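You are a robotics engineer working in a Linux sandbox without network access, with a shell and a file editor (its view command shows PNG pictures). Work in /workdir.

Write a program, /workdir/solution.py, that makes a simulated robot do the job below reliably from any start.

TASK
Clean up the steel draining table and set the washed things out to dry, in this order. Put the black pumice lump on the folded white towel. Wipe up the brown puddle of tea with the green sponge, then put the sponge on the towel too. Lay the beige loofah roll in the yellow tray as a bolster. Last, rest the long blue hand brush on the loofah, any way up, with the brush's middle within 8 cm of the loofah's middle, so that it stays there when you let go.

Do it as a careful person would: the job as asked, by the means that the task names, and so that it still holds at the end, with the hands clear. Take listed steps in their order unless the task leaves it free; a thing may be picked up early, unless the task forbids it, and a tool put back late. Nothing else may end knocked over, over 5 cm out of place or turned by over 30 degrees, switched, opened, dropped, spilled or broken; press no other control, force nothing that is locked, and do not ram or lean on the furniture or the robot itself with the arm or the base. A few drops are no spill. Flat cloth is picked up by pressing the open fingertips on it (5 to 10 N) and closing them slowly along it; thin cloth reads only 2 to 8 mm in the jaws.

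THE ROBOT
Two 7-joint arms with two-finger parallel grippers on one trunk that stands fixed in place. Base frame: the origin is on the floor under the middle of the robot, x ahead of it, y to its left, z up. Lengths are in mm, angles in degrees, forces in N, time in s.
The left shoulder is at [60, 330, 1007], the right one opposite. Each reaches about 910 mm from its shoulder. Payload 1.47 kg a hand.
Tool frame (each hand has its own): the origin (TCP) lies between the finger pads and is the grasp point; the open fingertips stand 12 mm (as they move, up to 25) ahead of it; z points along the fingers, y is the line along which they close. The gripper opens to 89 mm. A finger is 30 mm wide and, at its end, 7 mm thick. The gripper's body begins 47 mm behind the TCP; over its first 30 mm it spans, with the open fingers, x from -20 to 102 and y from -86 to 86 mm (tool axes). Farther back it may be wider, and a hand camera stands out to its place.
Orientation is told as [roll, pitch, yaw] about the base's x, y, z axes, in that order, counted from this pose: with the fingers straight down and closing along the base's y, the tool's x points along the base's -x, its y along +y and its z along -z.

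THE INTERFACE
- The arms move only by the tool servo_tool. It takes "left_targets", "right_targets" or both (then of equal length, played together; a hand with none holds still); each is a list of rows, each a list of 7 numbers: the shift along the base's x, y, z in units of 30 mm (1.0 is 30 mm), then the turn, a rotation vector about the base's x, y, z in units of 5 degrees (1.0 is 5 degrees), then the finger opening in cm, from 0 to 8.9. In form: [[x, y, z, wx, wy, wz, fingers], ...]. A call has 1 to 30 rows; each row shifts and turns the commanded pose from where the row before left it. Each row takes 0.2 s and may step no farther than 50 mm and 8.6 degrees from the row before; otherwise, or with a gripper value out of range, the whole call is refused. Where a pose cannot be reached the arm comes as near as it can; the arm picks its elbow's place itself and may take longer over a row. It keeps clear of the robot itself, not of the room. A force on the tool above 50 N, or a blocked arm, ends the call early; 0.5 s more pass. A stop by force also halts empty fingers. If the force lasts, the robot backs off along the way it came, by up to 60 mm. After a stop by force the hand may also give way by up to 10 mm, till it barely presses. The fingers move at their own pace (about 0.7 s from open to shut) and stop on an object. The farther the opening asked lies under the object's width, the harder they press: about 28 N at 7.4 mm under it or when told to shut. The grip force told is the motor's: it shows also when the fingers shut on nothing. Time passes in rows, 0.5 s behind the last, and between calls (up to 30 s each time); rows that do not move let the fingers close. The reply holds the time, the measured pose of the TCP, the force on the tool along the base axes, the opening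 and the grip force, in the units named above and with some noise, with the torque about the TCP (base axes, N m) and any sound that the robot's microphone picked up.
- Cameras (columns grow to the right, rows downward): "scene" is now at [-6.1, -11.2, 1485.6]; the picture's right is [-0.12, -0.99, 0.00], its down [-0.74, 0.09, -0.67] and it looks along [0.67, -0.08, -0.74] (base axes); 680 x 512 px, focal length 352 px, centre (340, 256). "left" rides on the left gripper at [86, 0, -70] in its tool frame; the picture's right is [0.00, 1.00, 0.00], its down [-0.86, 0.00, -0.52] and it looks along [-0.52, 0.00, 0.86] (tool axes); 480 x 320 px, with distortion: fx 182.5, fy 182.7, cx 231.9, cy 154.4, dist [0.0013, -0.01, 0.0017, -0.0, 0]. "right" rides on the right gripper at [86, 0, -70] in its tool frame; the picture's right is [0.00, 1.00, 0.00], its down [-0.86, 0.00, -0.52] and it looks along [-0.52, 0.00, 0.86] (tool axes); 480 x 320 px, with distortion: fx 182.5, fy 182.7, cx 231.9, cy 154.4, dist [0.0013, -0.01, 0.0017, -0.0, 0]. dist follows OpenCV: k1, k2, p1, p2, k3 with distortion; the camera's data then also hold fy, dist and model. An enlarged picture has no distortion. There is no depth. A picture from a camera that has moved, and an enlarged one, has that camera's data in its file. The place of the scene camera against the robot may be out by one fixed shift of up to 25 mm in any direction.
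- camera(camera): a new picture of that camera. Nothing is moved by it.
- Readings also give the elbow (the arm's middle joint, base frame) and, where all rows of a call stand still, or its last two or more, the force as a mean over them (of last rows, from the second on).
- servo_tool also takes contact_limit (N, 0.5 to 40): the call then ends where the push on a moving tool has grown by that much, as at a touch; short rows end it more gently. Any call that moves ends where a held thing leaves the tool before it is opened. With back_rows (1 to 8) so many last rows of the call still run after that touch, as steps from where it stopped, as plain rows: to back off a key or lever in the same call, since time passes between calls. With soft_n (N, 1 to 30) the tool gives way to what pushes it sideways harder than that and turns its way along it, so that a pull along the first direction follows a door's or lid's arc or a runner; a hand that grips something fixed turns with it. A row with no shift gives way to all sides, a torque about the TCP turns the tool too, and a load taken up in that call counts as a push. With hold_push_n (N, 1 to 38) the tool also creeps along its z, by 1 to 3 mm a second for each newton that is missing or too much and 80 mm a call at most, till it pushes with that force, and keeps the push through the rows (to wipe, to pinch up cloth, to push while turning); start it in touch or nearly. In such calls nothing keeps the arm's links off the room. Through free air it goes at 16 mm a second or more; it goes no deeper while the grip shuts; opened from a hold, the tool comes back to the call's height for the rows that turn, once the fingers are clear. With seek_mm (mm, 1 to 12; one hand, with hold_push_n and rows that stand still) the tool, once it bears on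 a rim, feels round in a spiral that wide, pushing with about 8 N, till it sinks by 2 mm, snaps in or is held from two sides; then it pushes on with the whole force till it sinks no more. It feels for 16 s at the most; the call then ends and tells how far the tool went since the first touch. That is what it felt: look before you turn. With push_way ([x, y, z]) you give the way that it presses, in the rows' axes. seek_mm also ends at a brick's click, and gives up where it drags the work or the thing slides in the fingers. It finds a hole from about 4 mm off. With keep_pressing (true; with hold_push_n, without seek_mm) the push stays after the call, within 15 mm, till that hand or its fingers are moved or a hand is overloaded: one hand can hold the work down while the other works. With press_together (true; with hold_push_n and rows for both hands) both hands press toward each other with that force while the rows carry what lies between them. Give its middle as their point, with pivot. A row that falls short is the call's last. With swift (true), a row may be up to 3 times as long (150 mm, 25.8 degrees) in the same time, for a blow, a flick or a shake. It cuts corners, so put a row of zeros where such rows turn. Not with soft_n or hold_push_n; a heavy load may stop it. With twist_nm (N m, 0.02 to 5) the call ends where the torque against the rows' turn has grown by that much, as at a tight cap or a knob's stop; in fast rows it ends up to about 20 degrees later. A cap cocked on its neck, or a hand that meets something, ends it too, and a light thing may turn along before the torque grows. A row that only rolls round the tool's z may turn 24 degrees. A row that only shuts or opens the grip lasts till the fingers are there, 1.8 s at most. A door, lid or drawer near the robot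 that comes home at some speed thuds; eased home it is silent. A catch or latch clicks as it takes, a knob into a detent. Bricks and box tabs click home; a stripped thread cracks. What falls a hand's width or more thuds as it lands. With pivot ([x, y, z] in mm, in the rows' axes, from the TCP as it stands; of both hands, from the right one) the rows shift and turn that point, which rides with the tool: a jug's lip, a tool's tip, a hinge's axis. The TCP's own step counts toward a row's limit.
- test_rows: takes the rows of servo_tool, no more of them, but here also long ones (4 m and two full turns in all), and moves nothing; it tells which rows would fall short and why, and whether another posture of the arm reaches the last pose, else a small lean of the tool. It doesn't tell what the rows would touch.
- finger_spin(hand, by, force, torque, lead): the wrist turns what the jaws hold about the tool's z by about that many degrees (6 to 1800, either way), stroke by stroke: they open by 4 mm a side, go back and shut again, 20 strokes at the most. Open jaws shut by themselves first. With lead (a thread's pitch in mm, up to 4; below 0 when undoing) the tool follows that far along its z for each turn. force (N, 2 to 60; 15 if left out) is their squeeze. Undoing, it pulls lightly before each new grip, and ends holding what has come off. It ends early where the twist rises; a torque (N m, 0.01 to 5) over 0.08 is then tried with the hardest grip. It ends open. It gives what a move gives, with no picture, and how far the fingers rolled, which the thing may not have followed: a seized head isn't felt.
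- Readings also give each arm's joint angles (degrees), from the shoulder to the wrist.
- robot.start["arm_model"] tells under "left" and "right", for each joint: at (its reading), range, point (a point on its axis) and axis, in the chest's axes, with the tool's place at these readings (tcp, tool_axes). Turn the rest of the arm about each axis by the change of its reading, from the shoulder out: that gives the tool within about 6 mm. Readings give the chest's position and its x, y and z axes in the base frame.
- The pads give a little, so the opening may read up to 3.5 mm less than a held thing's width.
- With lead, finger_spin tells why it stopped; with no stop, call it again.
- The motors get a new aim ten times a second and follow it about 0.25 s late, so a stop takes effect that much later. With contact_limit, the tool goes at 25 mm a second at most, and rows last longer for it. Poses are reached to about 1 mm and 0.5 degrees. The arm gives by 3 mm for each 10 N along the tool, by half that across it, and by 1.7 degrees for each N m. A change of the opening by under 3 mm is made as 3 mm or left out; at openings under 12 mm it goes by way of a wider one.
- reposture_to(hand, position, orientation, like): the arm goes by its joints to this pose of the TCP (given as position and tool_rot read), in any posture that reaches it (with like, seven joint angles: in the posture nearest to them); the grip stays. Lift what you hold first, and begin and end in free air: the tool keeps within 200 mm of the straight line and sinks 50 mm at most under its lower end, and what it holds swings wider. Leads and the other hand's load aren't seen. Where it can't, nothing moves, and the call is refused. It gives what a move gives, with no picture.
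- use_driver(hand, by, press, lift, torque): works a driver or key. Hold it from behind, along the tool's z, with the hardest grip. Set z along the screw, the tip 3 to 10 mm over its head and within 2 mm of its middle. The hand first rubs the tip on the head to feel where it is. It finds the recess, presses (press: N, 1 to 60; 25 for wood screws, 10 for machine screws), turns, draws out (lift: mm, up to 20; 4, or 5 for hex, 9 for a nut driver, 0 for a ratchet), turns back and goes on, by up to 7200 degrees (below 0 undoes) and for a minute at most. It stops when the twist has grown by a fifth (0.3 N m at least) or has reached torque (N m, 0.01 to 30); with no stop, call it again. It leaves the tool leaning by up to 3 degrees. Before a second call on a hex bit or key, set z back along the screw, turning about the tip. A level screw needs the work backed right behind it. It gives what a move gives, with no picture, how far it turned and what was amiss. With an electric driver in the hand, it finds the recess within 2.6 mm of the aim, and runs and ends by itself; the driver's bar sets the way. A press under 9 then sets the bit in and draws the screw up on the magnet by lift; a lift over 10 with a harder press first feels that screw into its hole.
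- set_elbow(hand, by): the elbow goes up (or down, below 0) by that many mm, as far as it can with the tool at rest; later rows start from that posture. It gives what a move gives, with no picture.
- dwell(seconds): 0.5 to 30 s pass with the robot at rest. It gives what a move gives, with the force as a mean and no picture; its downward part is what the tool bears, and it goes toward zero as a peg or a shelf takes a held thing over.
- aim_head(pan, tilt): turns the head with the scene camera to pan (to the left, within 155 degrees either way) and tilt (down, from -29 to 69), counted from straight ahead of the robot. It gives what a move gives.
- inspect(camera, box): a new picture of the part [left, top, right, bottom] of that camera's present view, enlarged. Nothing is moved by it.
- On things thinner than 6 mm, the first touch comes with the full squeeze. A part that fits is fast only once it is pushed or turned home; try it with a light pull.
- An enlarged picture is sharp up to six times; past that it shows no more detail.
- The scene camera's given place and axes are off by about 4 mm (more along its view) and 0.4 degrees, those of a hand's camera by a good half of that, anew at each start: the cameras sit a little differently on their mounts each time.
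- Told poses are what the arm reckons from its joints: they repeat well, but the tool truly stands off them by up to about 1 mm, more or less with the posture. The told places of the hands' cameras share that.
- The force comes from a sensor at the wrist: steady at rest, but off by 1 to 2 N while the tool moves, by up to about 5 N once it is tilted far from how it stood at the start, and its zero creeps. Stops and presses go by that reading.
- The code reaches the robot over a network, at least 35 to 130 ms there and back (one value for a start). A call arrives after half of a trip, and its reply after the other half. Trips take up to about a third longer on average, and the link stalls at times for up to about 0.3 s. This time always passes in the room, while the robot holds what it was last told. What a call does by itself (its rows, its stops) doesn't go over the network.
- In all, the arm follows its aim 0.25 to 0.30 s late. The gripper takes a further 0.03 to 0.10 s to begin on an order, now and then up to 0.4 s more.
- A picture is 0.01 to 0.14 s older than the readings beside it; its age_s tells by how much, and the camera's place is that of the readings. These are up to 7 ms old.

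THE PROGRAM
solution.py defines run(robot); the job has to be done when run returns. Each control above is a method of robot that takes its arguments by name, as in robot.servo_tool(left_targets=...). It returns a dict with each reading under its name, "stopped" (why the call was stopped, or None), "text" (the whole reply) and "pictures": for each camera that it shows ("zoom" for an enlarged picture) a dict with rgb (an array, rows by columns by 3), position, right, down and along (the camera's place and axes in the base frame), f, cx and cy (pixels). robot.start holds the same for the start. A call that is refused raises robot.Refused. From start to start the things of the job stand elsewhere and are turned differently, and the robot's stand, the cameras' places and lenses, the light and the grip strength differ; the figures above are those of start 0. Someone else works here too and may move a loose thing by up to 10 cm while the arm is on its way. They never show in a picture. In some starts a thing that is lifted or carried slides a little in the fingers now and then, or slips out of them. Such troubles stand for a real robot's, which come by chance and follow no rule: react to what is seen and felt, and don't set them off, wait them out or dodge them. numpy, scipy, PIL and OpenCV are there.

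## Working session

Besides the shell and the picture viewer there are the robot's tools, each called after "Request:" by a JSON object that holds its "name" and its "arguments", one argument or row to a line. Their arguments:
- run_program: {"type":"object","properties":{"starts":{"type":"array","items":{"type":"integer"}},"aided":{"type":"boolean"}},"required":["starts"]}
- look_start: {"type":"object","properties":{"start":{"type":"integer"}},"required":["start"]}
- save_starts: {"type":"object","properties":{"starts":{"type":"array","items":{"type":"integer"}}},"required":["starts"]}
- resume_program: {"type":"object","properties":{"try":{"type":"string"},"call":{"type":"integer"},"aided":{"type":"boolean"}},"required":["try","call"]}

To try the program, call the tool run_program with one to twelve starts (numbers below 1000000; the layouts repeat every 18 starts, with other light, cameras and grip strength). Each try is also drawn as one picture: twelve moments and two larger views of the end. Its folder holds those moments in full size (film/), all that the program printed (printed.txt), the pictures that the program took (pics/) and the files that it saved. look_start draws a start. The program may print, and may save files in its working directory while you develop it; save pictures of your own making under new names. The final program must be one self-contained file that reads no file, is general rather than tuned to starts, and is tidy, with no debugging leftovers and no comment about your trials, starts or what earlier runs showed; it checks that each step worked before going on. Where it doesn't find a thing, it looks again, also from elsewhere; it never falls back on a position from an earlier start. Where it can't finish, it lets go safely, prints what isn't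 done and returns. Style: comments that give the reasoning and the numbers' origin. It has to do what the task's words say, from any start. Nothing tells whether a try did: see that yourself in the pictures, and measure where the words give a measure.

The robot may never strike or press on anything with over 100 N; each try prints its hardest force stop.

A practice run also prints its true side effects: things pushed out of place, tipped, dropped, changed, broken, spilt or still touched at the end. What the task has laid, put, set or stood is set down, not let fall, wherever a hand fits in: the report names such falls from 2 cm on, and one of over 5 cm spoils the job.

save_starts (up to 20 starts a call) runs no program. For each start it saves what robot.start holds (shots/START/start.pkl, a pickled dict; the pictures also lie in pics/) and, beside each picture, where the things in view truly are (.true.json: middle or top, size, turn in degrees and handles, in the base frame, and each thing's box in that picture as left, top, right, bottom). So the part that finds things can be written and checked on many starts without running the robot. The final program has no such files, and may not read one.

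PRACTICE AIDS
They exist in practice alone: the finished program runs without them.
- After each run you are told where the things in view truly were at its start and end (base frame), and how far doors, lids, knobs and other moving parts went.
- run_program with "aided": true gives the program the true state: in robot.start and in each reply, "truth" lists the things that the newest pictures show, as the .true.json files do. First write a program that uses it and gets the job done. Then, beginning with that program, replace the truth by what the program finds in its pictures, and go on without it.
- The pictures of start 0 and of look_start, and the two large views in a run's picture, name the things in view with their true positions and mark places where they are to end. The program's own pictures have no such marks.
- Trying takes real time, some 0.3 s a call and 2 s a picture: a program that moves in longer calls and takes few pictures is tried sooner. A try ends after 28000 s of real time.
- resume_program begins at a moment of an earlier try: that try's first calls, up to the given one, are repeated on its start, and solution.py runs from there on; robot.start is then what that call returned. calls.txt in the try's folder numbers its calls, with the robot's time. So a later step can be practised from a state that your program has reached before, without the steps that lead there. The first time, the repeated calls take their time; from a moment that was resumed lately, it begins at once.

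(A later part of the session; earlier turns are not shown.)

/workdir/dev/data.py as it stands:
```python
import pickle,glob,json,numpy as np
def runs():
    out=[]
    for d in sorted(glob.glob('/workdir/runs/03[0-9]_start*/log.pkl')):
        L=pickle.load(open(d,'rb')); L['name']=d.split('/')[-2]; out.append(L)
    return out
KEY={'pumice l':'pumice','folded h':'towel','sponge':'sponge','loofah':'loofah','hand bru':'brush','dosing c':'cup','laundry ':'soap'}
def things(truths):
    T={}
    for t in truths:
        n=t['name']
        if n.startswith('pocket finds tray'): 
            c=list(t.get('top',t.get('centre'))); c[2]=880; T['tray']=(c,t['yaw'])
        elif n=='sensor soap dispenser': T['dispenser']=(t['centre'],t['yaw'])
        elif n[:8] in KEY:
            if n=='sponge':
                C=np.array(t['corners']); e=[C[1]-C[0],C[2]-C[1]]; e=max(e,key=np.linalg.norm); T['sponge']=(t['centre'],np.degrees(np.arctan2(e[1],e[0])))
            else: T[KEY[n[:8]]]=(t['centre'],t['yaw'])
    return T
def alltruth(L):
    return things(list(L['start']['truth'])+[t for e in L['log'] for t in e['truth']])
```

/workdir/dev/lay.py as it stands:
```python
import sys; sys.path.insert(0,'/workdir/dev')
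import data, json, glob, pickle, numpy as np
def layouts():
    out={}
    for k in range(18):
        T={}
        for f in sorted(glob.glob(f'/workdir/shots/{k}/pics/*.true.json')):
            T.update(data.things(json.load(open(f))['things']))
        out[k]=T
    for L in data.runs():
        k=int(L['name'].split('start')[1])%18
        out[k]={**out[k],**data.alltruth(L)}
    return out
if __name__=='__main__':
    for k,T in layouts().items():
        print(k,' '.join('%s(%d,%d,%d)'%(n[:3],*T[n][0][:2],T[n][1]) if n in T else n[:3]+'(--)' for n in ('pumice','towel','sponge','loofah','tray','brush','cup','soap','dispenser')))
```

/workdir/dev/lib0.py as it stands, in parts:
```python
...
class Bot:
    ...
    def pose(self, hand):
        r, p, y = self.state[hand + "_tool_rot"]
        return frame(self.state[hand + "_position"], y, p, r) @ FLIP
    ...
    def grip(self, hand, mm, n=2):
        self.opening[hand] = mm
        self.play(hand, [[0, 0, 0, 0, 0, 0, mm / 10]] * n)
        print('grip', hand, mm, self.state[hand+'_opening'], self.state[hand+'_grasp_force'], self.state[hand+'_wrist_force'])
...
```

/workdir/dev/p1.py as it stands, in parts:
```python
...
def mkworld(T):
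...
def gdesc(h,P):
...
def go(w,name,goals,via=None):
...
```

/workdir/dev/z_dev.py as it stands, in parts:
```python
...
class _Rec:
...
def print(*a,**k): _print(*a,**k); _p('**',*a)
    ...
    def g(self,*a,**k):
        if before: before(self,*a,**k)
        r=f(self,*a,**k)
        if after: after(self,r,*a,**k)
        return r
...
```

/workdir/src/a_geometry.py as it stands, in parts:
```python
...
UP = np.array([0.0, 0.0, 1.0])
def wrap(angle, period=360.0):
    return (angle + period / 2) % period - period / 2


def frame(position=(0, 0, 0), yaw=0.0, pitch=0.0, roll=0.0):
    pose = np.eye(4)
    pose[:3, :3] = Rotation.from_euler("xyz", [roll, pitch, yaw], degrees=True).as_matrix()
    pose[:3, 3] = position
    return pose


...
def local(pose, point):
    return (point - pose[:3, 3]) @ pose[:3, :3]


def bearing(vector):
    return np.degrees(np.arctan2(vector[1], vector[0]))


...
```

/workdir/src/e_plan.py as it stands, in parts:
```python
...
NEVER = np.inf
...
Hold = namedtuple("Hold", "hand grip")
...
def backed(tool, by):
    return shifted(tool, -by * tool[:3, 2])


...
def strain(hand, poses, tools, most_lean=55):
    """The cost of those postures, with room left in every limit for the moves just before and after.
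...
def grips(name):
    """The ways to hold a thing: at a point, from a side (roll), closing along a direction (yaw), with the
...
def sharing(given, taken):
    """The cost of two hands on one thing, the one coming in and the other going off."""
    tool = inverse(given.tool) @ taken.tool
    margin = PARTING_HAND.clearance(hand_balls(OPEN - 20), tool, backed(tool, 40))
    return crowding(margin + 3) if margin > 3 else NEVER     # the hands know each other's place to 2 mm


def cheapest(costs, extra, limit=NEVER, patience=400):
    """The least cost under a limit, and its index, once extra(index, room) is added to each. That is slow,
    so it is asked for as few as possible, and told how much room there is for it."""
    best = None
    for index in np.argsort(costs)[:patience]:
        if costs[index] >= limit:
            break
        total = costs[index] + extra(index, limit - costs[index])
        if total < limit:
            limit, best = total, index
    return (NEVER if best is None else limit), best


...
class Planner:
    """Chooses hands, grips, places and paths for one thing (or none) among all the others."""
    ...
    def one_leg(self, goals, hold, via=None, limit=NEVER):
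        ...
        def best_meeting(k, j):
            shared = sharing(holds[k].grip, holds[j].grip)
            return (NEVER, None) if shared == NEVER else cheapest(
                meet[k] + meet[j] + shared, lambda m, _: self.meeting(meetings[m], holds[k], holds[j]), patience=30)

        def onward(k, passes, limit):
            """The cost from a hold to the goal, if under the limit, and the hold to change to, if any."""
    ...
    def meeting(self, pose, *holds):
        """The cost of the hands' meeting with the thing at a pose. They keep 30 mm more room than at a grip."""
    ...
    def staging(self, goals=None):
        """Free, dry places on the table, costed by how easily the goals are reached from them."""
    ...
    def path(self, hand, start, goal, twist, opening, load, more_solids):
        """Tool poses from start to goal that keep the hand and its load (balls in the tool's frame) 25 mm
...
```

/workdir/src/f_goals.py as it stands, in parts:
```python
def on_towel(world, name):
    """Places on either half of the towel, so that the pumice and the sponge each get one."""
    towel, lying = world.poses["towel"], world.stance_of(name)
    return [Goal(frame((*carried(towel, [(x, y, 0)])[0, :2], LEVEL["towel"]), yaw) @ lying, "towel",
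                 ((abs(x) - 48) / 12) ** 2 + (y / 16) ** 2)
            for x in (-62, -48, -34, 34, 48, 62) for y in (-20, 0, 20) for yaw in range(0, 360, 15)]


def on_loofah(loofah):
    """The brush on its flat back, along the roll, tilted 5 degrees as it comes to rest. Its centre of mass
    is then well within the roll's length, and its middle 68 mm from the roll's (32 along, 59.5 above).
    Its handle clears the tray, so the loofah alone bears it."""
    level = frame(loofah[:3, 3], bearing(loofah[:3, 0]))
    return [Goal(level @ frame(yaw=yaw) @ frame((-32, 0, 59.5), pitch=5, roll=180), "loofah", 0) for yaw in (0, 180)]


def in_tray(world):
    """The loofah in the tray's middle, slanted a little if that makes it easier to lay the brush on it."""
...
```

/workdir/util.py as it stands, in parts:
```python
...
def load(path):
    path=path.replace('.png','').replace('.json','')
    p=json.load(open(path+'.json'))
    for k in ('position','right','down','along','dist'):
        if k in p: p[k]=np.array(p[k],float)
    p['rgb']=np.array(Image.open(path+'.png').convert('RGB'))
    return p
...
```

```bash
cd /workdir && ls runs | tail -8; cat runs/040_start10/trace.txt | cut -c1-230 | tail -60; cat dev/p1.py
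```

```text
037_start16
038_start5
039_start10
039_start14
039_start2
040_start10
040_start14
040_start2
[ 97 207.7]   see 2 spo cup(-6,-2,-0|0) bru tra soa dis tow? loo pum?
[ 98 211.1]   fingers right 70 -> 70.3, 0.1 N (497,-627,1011)
[101 217.3]   fingers right 26 -> 36.1, 21.5 N (496,-663,919)
[102 219.5] route brush 9.9 R[x53 w36 lean22 st442 tw-57 b94] meet(576,-195,1105)-165 R[x53 w36 lean90 st398 tw-12 b101] L[x1 w36 lean90 st523 tw11 b62]
[110 243.5]   see 1 spo? cup(-6,-2,-0|0) bru#(4,-5,0|2) tra soa dis tow? loo pum?
[113 250.3]   fingers left 26 -> 36.1, 22.1 N (573,-191,1106)
[114 251.6]   fingers right 69 -> 68.4, 0.1 N (530,-229,1106)
[118 263.9] route brush 3.8 L[x1 w36 lean90 st525 tw11 b63] meet(519,-252,1025)60 L[x1 w36 lean90 st500 tw-2 b52] R[x72 w36 lean90 st372 tw2 b90]
[130 291.6] ** Trying again: the right arm fell short.
[131 291.6]   see 1 spo? cup?(-6,-2,-0|0) bru#(3,-5,0|-2) tra? soa? dis? tow? loo? pum?
[131 291.6] route brush 3.8 L[x1 w36 lean90 st500 tw-3 b52] meet(576,-195,1025)60 L[x1 w36 lean61 st514 tw-47 b61] R[x72 w36 lean61 st480 tw22 b96]
[140 309.9] ** Trying again: it found no way there; nothing moved.
[143 309.9]   see 3 spo cup?(-6,-2,-0|0) bru#(2,-6,-1|-1) tra soa? dis tow? loo pum
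[143 309.9] route brush 3.8 L[x1 w36 lean59 st510 tw-15 b68] meet(576,-195,1025)60 L[x1 w36 lean61 st514 tw-47 b61] R[x72 w36 lean61 st480 tw22 b96]
[145 314.9] ** Trying again: it found no way there; nothing moved.
[148 314.9]   see 3 spo cup?(-6,-2,-0|0) bru#(3,-5,-1|-1) tra soa? dis tow? loo pum
[148 314.9] route brush 3.8 L[x1 w36 lean58 st509 tw-15 b69] meet(576,-195,1025)60 L[x1 w36 lean61 st514 tw-47 b61] R[x72 w36 lean61 st480 tw22 b96]
[150 319.7] ** Trying again: it found no way there; nothing moved.
[153 319.7]   see 3 spo cup?(-6,-2,-0|0) bru#(3,-5,-0|-1) tra soa? dis? tow? loo pum
[153 319.7] route brush 3.8 L[x1 w36 lean56 st508 tw-15 b70] meet(576,-195,1025)60 L[x1 w36 lean61 st514 tw-47 b61] R[x72 w36 lean61 st480 tw22 b96]
[155 324.4] ** Trying again: it found no way there; nothing moved.
[158 324.4]   see 3 spo cup?(-6,-2,-0|0) bru#(4,-5,0|-1) tra soa? dis? tow? loo pum
[158 324.4] route brush 3.8 L[x1 w36 lean55 st508 tw-14 b71] meet(576,-195,1025)60 L[x1 w36 lean61 st514 tw-47 b61] R[x72 w36 lean61 st480 tw22 b96]
[160 329.1] ** Trying again: it found no way there; nothing moved.
[163 329.1]   see 3 spo cup?(-6,-2,-0|0) bru#(3,-6,-0|-1) tra soa? dis? tow? loo pum
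[163 329.1] route brush 3.8 L[x1 w36 lean54 st507 tw-14 b72] meet(576,-195,1025)60 L[x1 w36 lean61 st514 tw-47 b61] R[x72 w36 lean61 st480 tw22 b96]
[165 333.9] ** Trying again: it found no way there; nothing moved.
[168 333.9]   see 3 spo cup?(-6,-2,-0|0) bru#(3,-4,0|-2) tra soa? dis? tow? loo pum
[168 333.9] route brush 3.8 L[x1 w36 lean53 st506 tw-13 b73] meet(576,-195,1025)60 L[x1 w36 lean61 st514 tw-47 b61] R[x72 w36 lean61 st480 tw22 b96]
[170 339.0] ** Trying again: it found no way there; nothing moved.
[173 339.0]   see 3 spo cup?(-6,-2,-0|0) bru#(3,-5,-1|-1) tra soa? dis? tow? loo pum
[173 339.0] route brush 3.8 L[x1 w36 lean52 st505 tw-13 b74] meet(576,-195,1025)60 L[x1 w36 lean61 st514 tw-47 b61] R[x72 w36 lean61 st480 tw22 b96]
[175 343.7] ** Trying again: it found no way there; nothing moved.
[178 343.7]   see 3 spo cup?(-6,-2,-0|0) bru#(3,-5,-0|-1) tra soa? dis? tow? loo pum
[178 343.7] route brush 3.8 L[x1 w36 lean51 st505 tw-13 b75] meet(576,-195,1025)60 L[x1 w36 lean61 st514 tw-47 b61] R[x72 w36 lean61 st480 tw22 b96]
[180 348.5] ** Trying again: it found no way there; nothing moved.
[183 348.5]   see 3 spo cup?(-6,-2,-0|0) bru#(3,-5,-1|-2) tra soa? dis? tow? loo pum
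[183 348.5] route brush 3.8 L[x1 w36 lean50 st504 tw-13 b75] meet(576,-195,1025)60 L[x1 w36 lean61 st514 tw-47 b61] R[x72 w36 lean61 st480 tw22 b96]
[185 353.3] ** Trying again: it found no way there; nothing moved.
[188 353.3]   see 3 spo cup?(-6,-2,-0|0) bru#(3,-5,-1|-1) tra soa(-11,-13,0|-87) dis? tow? loo pum
[188 353.3] route brush 3.8 L[x1 w36 lean49 st504 tw-12 b76] meet(576,-195,1025)60 L[x1 w36 lean61 st514 tw-47 b61] R[x72 w36 lean61 st480 tw22 b96]
[190 358.4] ** Giving up: again and again it found no way there; nothing moved.
[192 362.9] ** Trying again: it found no way there; nothing moved.
[195 362.9]   see 3 spo cup?(-6,-2,-0|0) bru#(3,-5,-1|-1) tra soa(-14,-9,0|-89) dis? tow? loo pum
[197 369.2] ** Trying again: it found no way there; nothing moved.
[200 369.2]   see 3 spo cup?(-6,-2,-0|0) bru#(3,-5,-1|-1) tra soa(-9,-6,0|81) dis? tow? loo pum
[202 375.8] ** Trying again: it found no way there; nothing moved.
[205 375.8]   see 3 spo cup?(-6,-2,-0|0) bru#(3,-5,-0|-1) tra soa(-9,-6,0|81) dis? tow? loo pum
[207 382.1] ** Trying again: it found no way there; nothing moved.
[210 382.1]   see 3 spo cup?(-6,-2,-0|0) bru#(3,-5,-1|-1) tra soa dis? tow? loo pum
[212 388.6] ** Trying again: it found no way there; nothing moved.
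[215 388.6]   see 3 spo cup?(-6,-2,-0|0) bru#(3,-5,-0|-1) tra soa dis? tow? loo pum
[217 394.7] ** Trying again: it found no way there; nothing moved.
[220 394.7]   see 3 spo cup?(-6,-2,-0|0) bru#(3,-5,-1|-1) tra soa dis? tow? loo pum
[222 400.8] ** Trying again: it found no way there; nothing moved.
[225 400.8]   see 3 spo cup(-6,-2,-0|0) bru#(4,-5,-1|-1) tra soa dis? tow? loo pum
[227 407.3] ** Trying again: it found no way there; nothing moved.
[230 407.3]   see 3 spo cup(-6,-2,-0|0) bru#(3,-5,-0|-2) tra soa dis? tow? loo pum
[230 407.3] ** Not done: rest the brush on the loofah.
[230 407.3] ** cpu 120 s, sim 407 s, 230 calls
exec(open('/workdir/dev/dv.py').read())
import lay,time
def mkworld(T):
    W=true_table(T); w=World(W)
    T=dict(T)
    if 'soap' not in T: T['soap']=(carried(W,[(190,20,18)])[0],bearing(W[:3,0])-90)
    if 'dispenser' not in T: T['dispenser']=(carried(W,[(160,260,78)])[0],bearing(W[:3,0])-90)
    for n,(c,y) in T.items():
        w.poses[n]=frame((c[0],c[1],860),y+(90 if n=='dispenser' else 0))@SHAPES[n].stances[0]
    g=np.array([(x,y,0) for x in range(-42,43,2) for y in range(-33,34,2) if (x/42)**2+(y/33)**2<1])
    w.wet=carried(W,g+(-197,48,0))
    return w
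def gdesc(h,P):
    T=P@h.grip.tool; s,t,b=reach_of(h.hand,T)
    return '%s[x%.0f w%.0f lean%.0f st%.0f tw%.0f b%.0f]'%(h.hand[0].upper(),h.grip.tool[0,3],h.grip.width,np.degrees(np.arccos(-T[2,2])),s,t,b)
def ppath(w,name,h,a,b):
    load=placed(inverse(h.grip.tool),thing_balls(name))
    p=Planner(w,name).path(h.hand,a,b,reach_of(h.hand,a)[1],h.grip.width,load,[])
    return 'NOPATH' if p is None else 'p%d/%d'%(len(p),max(q[2,3] for q in p))
def go(w,name,goals,via=None):
    hold=None
    for leg in range(9):
        t=time.time(); P=Planner(w,name); G=goals(); r=P.route(G,hold,via=via); t=' %.1fs'%(time.time()-t)
        if r.cost==NEVER: print('   ',name,'NO ROUTE',t); return
        if not hold:
            print('   ',name,'%.1f'%r.cost,gdesc(r.hold,w.poses[name]),'take%.1f/%d'%P.taking(r.hold),t,end=' | '); hold=r.hold
            at=shifted(w.poses[name]@hold.grip.tool,50*UP)
            if via is not None:
                L=P.strokes(hold,w.wet); print('lanes',[len(l) for l in L],end=' | '); w.wet=w.wet[:0]; via=None
        elif r.meeting is not None:
            print(ppath(w,name,hold,at,r.meeting@hold.grip.tool),'MEET %.1f %s yaw%.0f %s %s'%(r.cost,r.meeting[:3,3].round(),bearing(r.meeting[:3,0]),gdesc(hold,r.meeting),gdesc(r.taker,r.meeting)),t,end=' | ')
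            hold=r.taker._replace(grip=r.taker.grip._replace(cost=r.taker.grip.cost)); w.poses[name]=r.meeting; at=r.meeting@hold.grip.tool
        else:
            print(ppath(w,name,hold,at,shifted(r.goal.pose@hold.grip.tool,HOVER*UP)),r.goal.bearer,gdesc(hold,r.goal.pose),'leave%.1f'%P.leaving(hold,r.goal),r.goal.pose[:3,3].round(),t)
            w.poses[name]=r.goal.pose; hold=None
            if r.goal.bearer!='table': return
if __name__=='__main__':
  print({n:len(grips(n)) for n in ('pumice','sponge','loofah','brush')},len(hand_balls(89)))
  for k,T in lay.layouts().items():
    if sys.argv[1:] and str(k) not in sys.argv[1:]: continue
    print(k); w=mkworld(T)
    go(w,'pumice',lambda:on_towel(w,'pumice'))
    go(w,'sponge',lambda:on_towel(w,'sponge'),via=np.array([frame(w.wet.mean(0)+16*UP,y) for y in range(0,360,30)]))
    go(w,'loofah',lambda:in_tray(w))
    go(w,'brush',lambda:on_loofah(w.poses['loofah']))
```

```bash
cd /workdir && cat dev/show.py dev/rp.py dev/lay.py; python3 - <<'E'
import pickle, numpy as np
s=pickle.load(open('shots/10/start.pkl','rb'))
for h in ('left','right'):
    m=s['arm_model'][h]
    for k,v in m.items(): print(h,k,np.round(np.array(v),3).tolist())
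E
```

```text
import pickle,sys,numpy as np
R=pickle.load(open(f'/workdir/runs/{sys.argv[1]}/rec.pkl','rb'))
a,b=int(sys.argv[2]),int(sys.argv[3])
for i,(n,kw,r) in enumerate(R['log'],1):
    if not a<=i<=b: continue
    hs=[h for h in('left','right') if h+'_targets' in kw] or (['left','right'] if n=='dwell' else [])
    o={k:v for k,v in kw.items() if 'targets' not in k}
    print(i,n,o,r.get('time_s',''),(r['stopped'] or '')[:70])
    for h in hs:
        if h+'_position' in r: print('    ',h,len(kw.get(h+'_targets',[])),r[h+'_position'],r[h+'_tool_rot'],'F',r[h+'_wrist_force'],'M',r[h+'_moment'],r[h+'_opening'],r[h+'_grasp_force'],*(('q',r[h+'_joint angles'],r[h+'_elbow']) if len(sys.argv)>4 else ()))
# replay helpers: rebuild the views of a recorded look
exec(open('/workdir/dev/dv.py').read())
import pickle, os
from PIL import Image
class Run:
    def __init__(s,name):
        s.dir='/workdir/runs/'+name; s.R=pickle.load(open(s.dir+'/rec.pkl','rb')); s.looks=s.R['looks']; s.log=s.R['log']
        files=sorted(f for f in os.listdir(s.dir+'/pics') if f.endswith('.png') and not f.startswith('000_'))
        files.sort(key=lambda f:int(f.split('_')[0]))
        s.pics={}; k=0; st=s.R['start']
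        for i,(n,kw,r) in enumerate(s.log,1):
            if 'left_position' in r: st=r
            if n in('camera','inspect'):
                (c,p),=r['pictures'].items(); s.pics[i]=(files[k],kw['camera'],p,st,r.get('truth')); k+=1
    def view(s,call,shift=(0,0,0),table=None):
        f,cam,p,st,_=s.pics[call]; p=dict(p); p['rgb']=np.array(Image.open(s.dir+'/pics/'+f).convert('RGB'))
        v=mkview(cam,p,st,shift); v.cam=cam; v.st=st
        if table is not None: v.set_table(table)
        return v
    def look(s,call):
        L=next(l for l in s.looks if l['call']<call<=l['call']+l.get('n',1))
        return L,[s.view(c,L['shift'],L['table']) for c in range(L['call']+1,L['call']+1+L['n'])]
import sys; sys.path.insert(0,'/workdir/dev')
import data, json, glob, pickle, numpy as np
def layouts():
    out={}
    for k in range(18):
        T={}
        for f in sorted(glob.glob(f'/workdir/shots/{k}/pics/*.true.json')):
            T.update(data.things(json.load(open(f))['things']))
        out[k]=T
    for L in data.runs():
        k=int(L['name'].split('start')[1])%18
        out[k]={**out[k],**data.alltruth(L)}
    return out
if __name__=='__main__':
    for k,T in layouts().items():
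        print(k,' '.join('%s(%d,%d,%d)'%(n[:3],*T[n][0][:2],T[n][1]) if n in T else n[:3]+'(--)' for n in ('pumice','towel','sponge','loofah','tray','brush','cup','soap','dispenser')))
left at [66.62, -56.95, -38.08, 114.78, -33.78, 111.8, -150.56]
left range [[-175.0, 175.0], [-116.0, 118.0], [-175.0, 175.0], [-3.0, 181.0], [-175.0, 175.0], [-95.0, 178.0], [-175.0, 175.0]]
left point [[60.0, 330.0, 0.0], [60.0, 330.0, 0.0], [-37.5, 555.4, 159.8], [1.2, 547.6, 194.4], [278.5, 440.0, 381.1], [278.5, 440.0, 381.1], [344.5, 402.5, 284.1]]
left axis [[0.0, 0.0, -1.0], [0.918, 0.397, 0.0], [0.333, -0.769, -0.545], [0.589, 0.621, -0.517], [-0.808, 0.458, -0.37], [0.493, 0.87, -0.001], [0.001, 0.0, 1.0]]Traceback (most recent call last):
    return bound(*args, **kwds)
numpy._core._exceptions._UFuncOutputCastingError: Cannot cast ufunc 'multiply' output from dtype('float64') to dtype('bool') with casting rule 'same_kind'

During handling of the above exception, another exception occurred:

Traceback (most recent call last):
  File "<stdin>", line 5, in <module>
numpy._core._exceptions._UFuncOutputCastingError: Cannot cast ufunc 'multiply' output from dtype('float64') to dtype('bool') with casting rule 'same_kind'
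```

```bash
cd /workdir && python3 dev/show.py 040_start10 102 132 q | cut -c1-260; cat dev/dv.py | head -40
```

```text
102 servo_tool {} 219.5 
     right 8 [495.7, -663.3, 968.8] [-0.3, 21.6, 90.1] F [-0.4, 0.2, -2.0] M [0.01, -0.02, 0.01] 36.1 22.6 q [-41.8, 7.2, 10.9, 112.5, -25.4, 51.4, 73.1] [131.9, -381.0, 1291.1]
103 servo_tool {} 228.9 
     right 11 [408.1, -506.7, 1024.1] [-0.8, 5.7, 102.4] F [-0.1, -0.2, -2.3] M [0.05, 0.01, 0.0] 36.1 22.4 q [-37.1, -20.7, 10.8, 128.9, -0.1, 67.3, 50.7] [22.0, -288.9, 1298.9]
104 servo_tool {} 231.7 
     right 11 [420.7, -353.8, 1073.0] [-27.9, -20.4, 136.7] F [0.0, -0.1, -2.8] M [0.05, 0.04, 0.01] 36.1 22.6 q [-24.9, -20.4, -0.1, 124.4, 32.8, 86.6, 18.3] [12.0, -307.9, 1300.0]
105 servo_tool {} 234.5 
     right 11 [432.9, -201.7, 1120.8] [-73.2, -11.6, 169.0] F [-0.2, -0.2, -3.6] M [0.15, 0.03, -0.01] 36.1 22.0 q [-12.8, -20.5, -4.0, 135.8, 70.0, 90.3, -14.5] [7.0, -322.0, 1300.0]
106 servo_tool {} 237.3 
     right 11 [529.8, -229.5, 1105.9] [-89.8, -0.1, 172.7] F [-0.3, -0.5, -3.7] M [0.17, 0.04, 0.0] 36.1 22.4 q [-11.3, 5.5, -8.9, 120.9, 82.8, 100.7, -37.1] [136.9, -353.9, 1294.1]
107 servo_tool {} 239.3 
     left 7 [415.2, 116.8, 1099.6] [27.2, 8.1, 164.6] F [0.1, 0.5, 0.6] M [-0.07, -0.04, -0.06] 68.8 0.2 q [16.6, -21.4, 0.2, 122.2, 28.4, 72.6, -7.6] [4.1, 346.0, 1298.9]
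108 servo_tool {} 241.5 
     left 7 [500.0, 0.0, 1101.9] [61.4, 6.9, 176.4] F [0.3, 0.1, 0.6] M [0.02, -0.04, -0.16] 68.8 0.0 q [21.7, -2.3, -3.3, 116.0, 68.7, 63.3, -21.7] [99.0, 317.9, 1302.0]
109 servo_tool {} 243.5 
     left 7 [572.1, -99.9, 1105.2] [89.9, 0.1, 179.9] F [0.4, 0.1, 0.4] M [0.0, -0.1, -0.21] 68.8 0.1 q [21.2, 20.8, 1.1, 101.0, 101.7, 71.0, -34.0] [201.9, 274.1, 1262.1]
110 inspect {'camera': 'scene', 'box': [89, 143, 487, 344]}  
111 servo_tool {} 245.7 
     left 5 [574.0, -137.7, 1106.3] [90.2, -0.2, 179.9] F [0.5, -0.2, 0.5] M [0.01, -0.1, -0.22] 68.8 0.0 q [23.8, 24.0, 2.9, 96.4, 103.3, 67.0, -33.2] [212.0, 260.0, 1253.1]
112 servo_tool {'contact_limit': 6} 248.9 
     left 13 [572.8, -191.3, 1105.9] [90.2, -0.2, 179.9] F [0.9, -0.4, 0.5] M [0.0, -0.1, -0.27] 68.8 0.0 q [27.7, 28.9, 5.0, 89.1, 104.6, 61.1, -32.3] [224.0, 239.0, 1238.2]
113 servo_tool {} 250.3 
     left 2 [572.8, -191.3, 1105.9] [90.2, -0.2, 179.6] F [0.7, -0.1, 0.8] M [0.07, -0.14, -0.36] 36.1 22.1 q [27.6, 29.1, 5.0, 88.9, 104.3, 61.4, -32.1] [225.0, 239.0, 1237.2]
114 servo_tool {} 251.6 
     right 2 [529.6, -229.3, 1106.3] [-89.8, -0.1, 172.8] F [-0.2, -0.4, -1.3] M [0.2, 0.03, 0.02] 68.4 0.1 q [-11.3, 5.6, -8.8, 120.8, 82.8, 100.8, -37.1] [137.2, -353.9, 1293.9]
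115 servo_tool {} 254.2 
     right 10 [519.1, -318.9, 1106.2] [-89.8, 0.0, 172.8] F [-0.6, -0.2, -1.1] M [0.16, 0.03, -0.06] 68.4 0.1 q [-18.5, 11.1, -14.2, 113.8, 76.9, 111.9, -37.8] [156.9, -376.1, 1284.9]
116 servo_tool {} 258.7 
     right 10 [373.3, -363.7, 1106.6] [-62.5, -15.4, 164.8] F [0.0, 0.0, -1.1] M [0.16, 0.02, 0.03] 68.4 0.0 q [-24.3, -16.6, -17.7, 126.4, 47.1, 106.9, -16.8] [21.0, -330.1, 1302.1]
117 servo_tool {} 261.3 
     right 10 [227.5, -487.1, 1106.2] [-19.9, -16.5, 134.2] F [-0.2, 0.1, -0.7] M [0.02, 0.01, 0.01] 68.4 0.0 q [-39.1, -33.7, -15.1, 123.7, 10.7, 106.7, -0.2] [-41.8, -265.0, 1279.1]
118 servo_tool {} 263.9 
     right 10 [172.5, -613.3, 1097.3] [-0.2, 0.0, 114.7] F [0.0, 0.4, 0.2] M [-0.06, 0.02, 0.0] 68.4 0.1 q [-46.7, -34.8, -15.0, 125.5, -8.3, 88.4, 6.4] [-36.0, -247.9, 1275.9]
119 servo_tool {} 267.8 
     left 10 [559.7, -203.9, 1122.8] [74.0, 37.3, -175.6] F [0.5, -0.1, -2.1] M [0.02, -0.12, -0.19] 36.1 22.5 q [37.7, 19.8, 4.0, 92.9, 100.0, 33.5, -60.4] [175.0, 235.9, 1264.8]
120 servo_tool {} 270.4 
     left 10 [542.1, -220.3, 1099.5] [-7.9, 71.1, 120.4] F [0.2, -0.2, -2.0] M [-0.02, -0.04, -0.09] 36.1 21.7 q [61.3, 23.3, -8.9, 85.3, 130.4, -0.7, -129.2] [145.8, 191.2, 1255.9]
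121 servo_tool {} 273.2 
     left 10 [525.4, -236.2, 1076.7] [-76.1, 32.5, 69.9] F [0.5, -0.5, -2.8] M [-0.11, -0.09, -0.01] 36.1 21.7 q [104.9, 57.3, -67.4, 77.9, 143.2, -9.8, -145.3] [40.0, 69.1, 1147.9]
122 set_elbow {'hand': 'left', 'by': 120} 274.5 
123 servo_tool {} 276.9 
     left 9 [513.8, -246.7, 1026.3] [-90.0, 0.1, 74.8] F [0.6, -0.2, -2.7] M [-0.14, -0.09, 0.0] 36.1 22.5 q [100.3, 78.1, -66.7, 63.4, 131.6, -30.5, -149.7] [56.2, 34.8, 1047.1]
124 set_elbow {'hand': 'left', 'by': 120} 278.5 
125 servo_tool {} 279.3 
     left 1 [516.9, -246.2, 1024.9] [-89.8, -0.3, 75.3] F [0.4, -0.3, -3.2] M [-0.15, -0.16, 0.02] 36.1 22.6 q [85.0, 62.6, -27.3, 66.6, 86.5, -50.0, -135.5] [109.0, 52.0, 1100.9]
126 servo_tool {} 283.0 
     right 14 [276.8, -449.4, 1166.7] [9.6, 28.9, 154.3] F [-0.2, 0.0, 0.2] M [0.01, -0.01, 0.01] 68.4 0.1 q [-31.4, -66.0, 5.7, 139.7, -3.4, 77.1, 0.3] [-148.1, -197.1, 1174.0]
127 set_elbow {'hand': 'right', 'by': 120} 283.9 
128 servo_tool {} 287.3 
     right 14 [414.2, -234.8, 1166.6] [67.5, 23.6, -144.6] F [-0.3, -0.6, -0.1] M [0.0, -0.01, 0.09] 68.4 0.0 q [-29.7, -67.6, 51.3, 141.2, -12.9, 50.2, 1.6] [-143.8, -167.1, 1149.1]
129 set_elbow {'hand': 'right', 'by': 120} 288.8 
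130 servo_tool {} 291.6 
     right 13 [453.5, -174.2, 1167.3] [80.2, 11.3, -137.0] F [-0.5, -1.1, 0.3] M [0.03, 0.02, 0.17] 68.4 0.1 q [75.7, -14.2, -16.1, 126.6, -78.6, 101.4, 37.4] [69.1, -355.9, 1303.0]
131 inspect {'camera': 'scene', 'box': [89, 143, 487, 344]}  
132 servo_tool {} 296.1 
     right 11 [356.1, -324.9, 1143.1] [43.1, 34.4, -166.3] F [-0.3, -0.4, 0.1] M [0.02, -0.01, 0.04] 68.4 0.1 q [71.2, -56.4, -13.7, 143.2, -63.4, 106.0, 54.4] [2.0, -538.0, 1212.0]
import sys; sys.path.insert(0,'/workdir'); sys.path.insert(0,'/workdir/dev')
import glob
exec(''.join(open(f).read() for f in sorted(glob.glob('/workdir/src/[a-f]_*.py'))))
import data
def hpose(st,h):
    r,p,y=st[h+'_tool_rot']; return frame(st[h+'_position'],y,p,r)@FLIP
def robot_solids(st,own=None):
    out=[]
    for h in HANDS:
        T=hpose(st,h); boxes=hand_boxes(st[h+'_opening'])
        out+=skins(before_own_camera(st[h+'_opening']) if h==own else boxes,T)
        if h==own: continue
        out+=arm_solids(MODEL[0][h],st[h+'_joint angles'],frame(st['chest position']))
    return out
def mkview(name,pic,st,shift=(0,0,0)):
    return View(pic,robot_solids(st,name if name in HANDS else None),name not in HANDS,shift if name not in HANDS else (0,0,0))
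def true_table(T):
    c=T['sponge'][0]; yaw=-45 if c[1]<-250 else 0
    return frame((c[0],c[1],860),yaw)@frame((190,90,0))
def draw(v,solids,col,im=None):
    im=v.rgb.copy() if im is None else im
    for o in v.outlines(solids): cv2.polylines(im,[np.round(o*16).astype(np.int32)],True,col,1,cv2.LINE_AA,4)
    return im
def sheet(ims,cols,w,out='v/a.png'):
    ims=[cv2.resize(i,(w,int(w*i.shape[0]/i.shape[1])),interpolation=cv2.INTER_CUBIC) for i in ims]; H=max(i.shape[0] for i in ims)
    M=np.zeros((H*((len(ims)+cols-1)//cols),w*cols,3),np.uint8)
    for k,i in enumerate(ims): M[k//cols*H:k//cols*H+i.shape[0],k%cols*w:k%cols*w+w]=i
    cv2.imwrite('/workdir/'+out,M[...,::-1])

MODEL=[data.runs()[0]['start']['arm_model']]

def true_shift(v,T):
    pairs=[]
    for n in ('sponge','cup','tray','loofah'):
        if n in T:
            r=Fitter(n,[v],{}).refine(frame(T[n][0],T[n][1]),step=16); pairs.append((r.pose[:3,3],np.array(T[n][0])))
    return camera_shift(v.position,pairs)
def crop(v,c,mm,sol=None,px=240):
    uv=v.project(c); r=mm/v.scale(np.array(c)); k=px/2/r
    M=np.array([[k,0,px/2-k*uv[0]],[0,k,px/2-k*uv[1]]]); im=cv2.warpAffine(v.rgb,M,(px,px),flags=cv2.INTER_CUBIC)
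```

```bash
cd /workdir && time python3 dev/p1.py 2>&1 | grep -E '^[0-9]|brush|NO' | cut -c1-420
```

```text
{'pumice': 42, 'sponge': 24, 'loofah': 344, 'brush': 194} 181
0
    brush 6.9 R[x75 w36 lean32 st542 tw-21 b71] take0.0/70  1.4s | p20/1105 MEET 5.4 [ 680.  170. 1105.] yaw-165 R[x75 w36 lean90 st485 tw-14 b49] L[x30 w36 lean90 st390 tw15 b58]  0.9s | p24/1105 loofah L[x30 w36 lean27 st576 tw5 b78] leave0.0 [765.  20. 954.]  0.9s
1
    brush 11.4 R[x99 w36 lean42 st610 tw68 b82] take0.0/70  2.7s | p31/1096 MEET 5.2 [ 540.  -50. 1065.] yaw165 R[x99 w36 lean90 st554 tw7 b126] L[x53 w36 lean90 st569 tw-6 b117]  1.2s | p30/1065 loofah L[x53 w36 lean27 st576 tw-75 b99] leave0.0 [690.  91. 954.]  0.9s
2
    brush 9.5 R[x39 w36 lean42 st577 tw-20 b59] take0.0/70  3.2s | p21/1105 MEET 7.2 [ 680.   90. 1105.] yaw15 R[x39 w36 lean90 st540 tw-14 b45] L[x-0 w36 lean90 st426 tw16 b50]  1.1s | p23/1105 loofah L[x-0 w36 lean17 st579 tw23 b91] leave0.0 [681.  21. 954.]  0.9s
3
    brush 7.7 R[x95 w36 lean22 st572 tw-24 b82] take0.8/54  1.7s | p19/1105 MEET 4.0 [ 680.   60. 1105.] yaw-165 R[x95 w36 lean90 st451 tw-11 b72] L[x51 w36 lean90 st410 tw14 b57]  1.3s | p21/1105 loofah L[x51 w36 lean17 st539 tw32 b93] leave0.0 [695.  55. 954.]  0.9s
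4
    brush 11.8 R[x39 w36 lean42 st604 tw-15 b57] take0.0/60  2.7s | p22/1105 MEET 8.3 [ 660. -180. 1105.] yaw0 R[x39 w36 lean90 st426 tw-14 b55] L[x-0 w36 lean90 st539 tw15 b40]  1.0s | p21/1105 loofah L[x-0 w36 lean17 st595 tw20 b90] leave0.0 [715.  52. 954.]  0.9s
5
    brush 6.9 R[x73 w36 lean22 st581 tw-11 b81] take0.0/70  1.4s | p22/1105 MEET 5.3 [ 680. -100. 1105.] yaw180 R[x73 w36 lean90 st394 tw-13 b71] L[x30 w36 lean90 st490 tw14 b47]  1.1s | p21/1105 loofah L[x30 w36 lean27 st572 tw25 b81] leave0.0 [768.  68. 954.]  0.9s
6
    brush 9.6 R[x59 w36 lean42 st574 tw-18 b58] take0.0/70  3.4s | p21/1065 MEET 7.0 [ 540.  -20. 1065.] yaw0 R[x59 w36 lean90 st563 tw5 b102] L[x16 w36 lean90 st563 tw-5 b106]  1.0s | p29/1065 loofah L[x16 w36 lean37 st576 tw-70 b91] leave0.0 [708. 112. 954.]  0.9s
7
    brush 8.5 R[x77 w36 lean42 st574 tw-33 b62] take0.0/70  1.3s | p22/1105 MEET 5.9 [ 730. -130. 1105.] yaw180 R[x77 w36 lean90 st384 tw-17 b50] L[x30 w36 lean90 st547 tw13 b46]  1.0s | p23/1105 loofah L[x30 w36 lean27 st582 tw60 b92] leave0.0 [754. 172. 954.]  0.9s
8
    brush 6.1 R[x32 w36 lean32 st537 tw-23 b72] take0.0/60  2.1s | p21/1105 MEET 4.4 [ 680. -100. 1105.] yaw180 R[x32 w36 lean90 st404 tw-14 b59] L[x71 w36 lean90 st477 tw12 b58]  1.1s | p21/1105 loofah L[x71 w36 lean17 st522 tw14 b91] leave0.0 [709.  45. 954.]  0.8s
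9
    brush 6.7 R[x73 w36 lean22 st583 tw-23 b82] take0.0/60  1.7s | p22/1133 MEET 5.1 [ 680.  220. 1105.] yaw-165 R[x73 w36 lean90 st535 tw-11 b57] L[x30 w36 lean90 st392 tw14 b65]  1.1s | p22/1105 loofah L[x30 w36 lean27 st555 tw27 b82] leave0.0 [741.  50. 954.]  0.9s
10
    brush 10.5 R[x53 w36 lean22 st441 tw-58 b95] take0.0/70  13.0s | p45/1140 MEET 9.9 [ 573. -191. 1105.] yaw-165 R[x53 w36 lean90 st394 tw-12 b100] L[x1 w36 lean90 st520 tw11 b63]  4.3s | p38/1105 MEET 3.8 [ 517. -248. 1025.] yaw60 L[x1 w36 lean90 st496 tw-2 b52] R[x72 w36 lean90 st373 tw2 b91]  1.0s | p20/1025 loofah R[x72 w36 lean20 st542 tw39 b123] leave0.0 [ 513. -374.  954.]  0.9s
11
    brush 6.3 R[x73 w36 lean22 st571 tw-19 b82] take0.0/70  1.9s | p21/1105 MEET 4.9 [ 680.   90. 1105.] yaw180 R[x73 w36 lean90 st441 tw-15 b48] L[x30 w36 lean90 st437 tw12 b68]  1.2s | p20/1105 loofah L[x30 w36 lean27 st531 tw42 b86] leave0.0 [698.  62. 954.]  0.9s
12
    brush 7.9 R[x30 w36 lean22 st598 tw-18 b81] take0.7/54  1.5s | p21/1105 MEET 4.7 [ 680.  -70. 1105.] yaw180 R[x30 w36 lean90 st438 tw-12 b67] L[x73 w36 lean90 st439 tw15 b49]  1.2s | p22/1105 loofah L[x73 w36 lean27 st518 tw19 b81] leave0.0 [738.  16. 954.]  0.9s
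13
    brush 7.4 R[x30 w36 lean22 st592 tw-23 b82] take0.0/70  5.0s | p22/1105 MEET 5.2 [ 680. -180. 1105.] yaw165 R[x30 w36 lean90 st387 tw-14 b61] L[x73 w36 lean90 st518 tw11 b59]  1.3s | p29/1105 loofah L[x73 w36 lean27 st555 tw-75 b100] leave0.0 [660.  48. 954.]  0.9s
14
    brush 10.4 R[x-2 w36 lean32 st579 tw-34 b74] take0.0/70  3.8s | p20/1105 MEET 6.8 [ 610.  140. 1105.] yaw15 R[x-2 w36 lean90 st479 tw-14 b50] L[x43 w36 lean90 st391 tw15 b57]  1.3s | p34/1105 loofah L[x43 w36 lean17 st611 tw-62 b98] leave0.0 [697. 112. 954.]  1.0s
15
    brush 6.3 R[x73 w36 lean22 st577 tw-24 b82] take0.0/70  2.0s | p21/1105 MEET 4.9 [ 680.   60. 1105.] yaw180 R[x73 w36 lean90 st429 tw-15 b52] L[x30 w36 lean90 st441 tw12 b64]  1.2s | p21/1105 loofah L[x30 w36 lean27 st526 tw20 b81] leave0.0 [737. 111. 954.]  1.0s
16
    brush 7.8 R[x97 w36 lean32 st562 tw-21 b71] take0.0/70  1.4s | p20/1105 MEET 4.6 [ 730.  170. 1105.] yaw-165 R[x97 w36 lean90 st506 tw-13 b50] L[x53 w36 lean90 st417 tw14 b57]  1.1s | p22/1105 loofah L[x53 w36 lean27 st566 tw32 b82] leave0.0 [753.  13. 954.]  1.1s
17
    brush 7.3 R[x75 w36 lean32 st556 tw-31 b73] take0.0/60  2.3s | p21/1105 MEET 5.7 [ 680.  -50. 1105.] yaw180 R[x75 w36 lean90 st371 tw-17 b52] L[x28 w36 lean90 st498 tw11 b65]  1.5s | p31/1105 loofah L[x28 w36 lean17 st584 tw-74 b102] leave0.0 [678.  98. 954.]  1.0s
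real	2m24.470s
user	2m30.253s
sys	0m7.159s
```

```bash
cd /workdir && cat > dev/t20.py <<'E'
exec(open('/workdir/dev/p1.py').read().split("if __name__")[0])
T=lay.layouts()[10]; w=mkworld(T)
go(w,'pumice',lambda:on_towel(w,'pumice'))
go(w,'sponge',lambda:on_towel(w,'sponge'),via=np.array([frame(w.wet.mean(0)+16*UP,y) for y in range(0,360,30)]))
go(w,'loofah',lambda:in_tray(w))
for n,p in w.poses.items(): print(n,local(w.table,p[:3,3]).round(),round(wrap(bearing(p[:3,0])-bearing(w.table[:3,0]))))
P=Planner(w,'brush'); G=on_loofah(w.poses['loofah'])
S=P.staging(G); S=[s for s in S if s.pose[2,2]<0]; print(len(S))
tools=np.array([g.tool for g in grips('brush')]); own=np.array([g.cost for g in grips('brush')])
L=strain('left',np.array([s.pose for s in S]),tools)+own[:,None]+[s.cost for s in S]
for i in np.argsort(L.min(0))[:12]:
    k=L[:,i].argmin(); print('%.1f'%L[k,i],'%.1f'%S[i].cost,local(w.table,S[i].pose[:3,3]).round(),round(wrap(bearing(S[i].pose[:3,0])+45)),gdesc(Hold('left',grips('brush')[k]),S[i].pose))
E
python3 dev/t20.py
```

```text
    pumice 1.5 R[x0 w46 lean15 st529 tw81 b104] take0.0/80  0.5s | p36/1002 towel R[x0 w46 lean15 st347 tw-6 b131] leave0.0 [ 212. -586.  928.]  0.0s
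    sponge 3.0 R[x2 w66 lean15 st300 tw31 b123] take0.0/89  0.0s | lanes [12, 6] | p20/1004 towel R[x2 w66 lean15 st336 tw-4 b132] leave0.0 [ 274. -512.  930.]  0.0s
    loofah 0.3 R[x-2 w61 lean12 st543 tw4 b90] take0.0/89  0.9s | p11/961 tray R[x-2 w61 lean12 st386 tw45 b99] leave0.0 [ 538. -354.  894.]  0.0s
pumice [-126. -334.   68.] 0
towel [-131. -287.   27.] -85
sponge [-135. -239.   70.] 0
loofah [-60.  60.  34.] 84
tray [-60.  60.  20.] -96
brush [ 165. -223.   39.] 135
soap [194.  20.  18.] -90
cup [-136.  280.   28.] -180
dispenser [159. 260.  78.] 0
124
7.1 3.9 [-180. -120.   30.] 0 L[x16 w36 lean39 st586 tw34 b63]
10.8 3.6 [-60. 240.  30.] 30 L[x-4 w36 lean39 st621 tw38 b64]
inf 2.9 [-180.   80.   30.] 90 L[x1 w36 lean162 st754 tw84 b120]
inf 3.2 [-180.   40.   30.] 90 L[x1 w36 lean162 st765 tw81 b121]
inf 3.8 [ -60. -120.   30.] -180 L[x1 w36 lean162 st964 tw-24 b128]
inf 2.6 [ -20. -120.   30.] 0 L[x1 w36 lean162 st854 tw159 b97]
inf 2.6 [  20. -280.   30.] 90 L[x1 w36 lean162 st1058 tw65 b118]
inf 2.2 [  20. -240.   30.] 90 L[x1 w36 lean162 st1038 tw67 b118]
inf 3.4 [  20. -200.   30.] 120 L[x1 w36 lean162 st1051 tw39 b124]
inf 2.6 [  20. -200.   30.] -60 L[x1 w36 lean162 st926 tw-144 b98]
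inf 3.5 [  20. -160.   30.] 150 L[x1 w36 lean162 st1051 tw9 b127]
inf 2.4 [  20. -160.   30.] -30 L[x1 w36 lean162 st897 tw-172 b95]
```

```bash
cd /workdir && python3 - <<'E'
import sys; sys.path.insert(0,'/workdir/dev'); from ed import sub
sub('src/e_plan.py',
('''            shared = sharing(holds[k].grip, holds[j].grip)
            return (NEVER, None) if shared == NEVER else cheapest(
                meet[k] + meet[j] + shared, lambda m, _: self.meeting(meetings[m], holds[k], holds[j]), patience=30)
''','''            shared = sharing(holds[k].grip, holds[j].grip)
            return (NEVER, None) if shared == NEVER else cheapest(
                meet[k] + meet[j] + shared + crossing(meetings, holds[k], holds[j]),
                lambda m, _: self.meeting(meetings[m], holds[k], holds[j]), patience=30)
'''),
('''def cheapest(costs''','''def crossing(poses, *holds):
    """The cost of meeting at each pose. The arms keep apart if each wrist stays well on its own side."""
    y = {hand: poses[:, 1] @ backed(grip.tool, 247)[:, 3] for hand, grip in holds}
    return np.where(y["left"] - y["right"] > 280, 0, NEVER)


def cheapest(costs'''))
E
python3 dev/p1.py 10 | cut -c1-600
```

```text
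{'pumice': 42, 'sponge': 24, 'loofah': 344, 'brush': 194} 181
10
    pumice 1.5 R[x0 w46 lean15 st529 tw81 b104] take0.0/80  0.5s | p36/1002 towel R[x0 w46 lean15 st347 tw-6 b131] leave0.0 [ 212. -586.  928.]  0.0s
    sponge 3.0 R[x2 w66 lean15 st300 tw31 b123] take0.0/89  0.0s | lanes [12, 6] | p20/1004 towel R[x2 w66 lean15 st336 tw-4 b132] leave0.0 [ 274. -512.  930.]  0.0s
    loofah 0.3 R[x-2 w61 lean12 st543 tw4 b90] take0.0/89  0.8s | p11/961 tray R[x-2 w61 lean12 st386 tw45 b99] leave0.0 [ 538. -354.  894.]  0.0s
    brush 11.1 R[x71 w36 lean12 st457 tw-57 b100] take0.0/70  18.8s | p35/1041 MEET 10.4 [ 404. -361. 1025.] yaw-135 R[x71 w36 lean32 st433 tw51 b143] L[x25 w63 lean60 st534 tw-54 b51]  5.8s | p33/1035 MEET 3.6 [ 460. -304. 1025.] yaw-0 L[x25 w63 lean60 st548 tw39 b62] R[x68 w36 lean30 st467 tw-4 b118]  1.4s | p16/1026 loofah R[x68 w36 lean5 st487 tw39 b114] leave0.0 [ 513. -374.  954.]  1.2s
```

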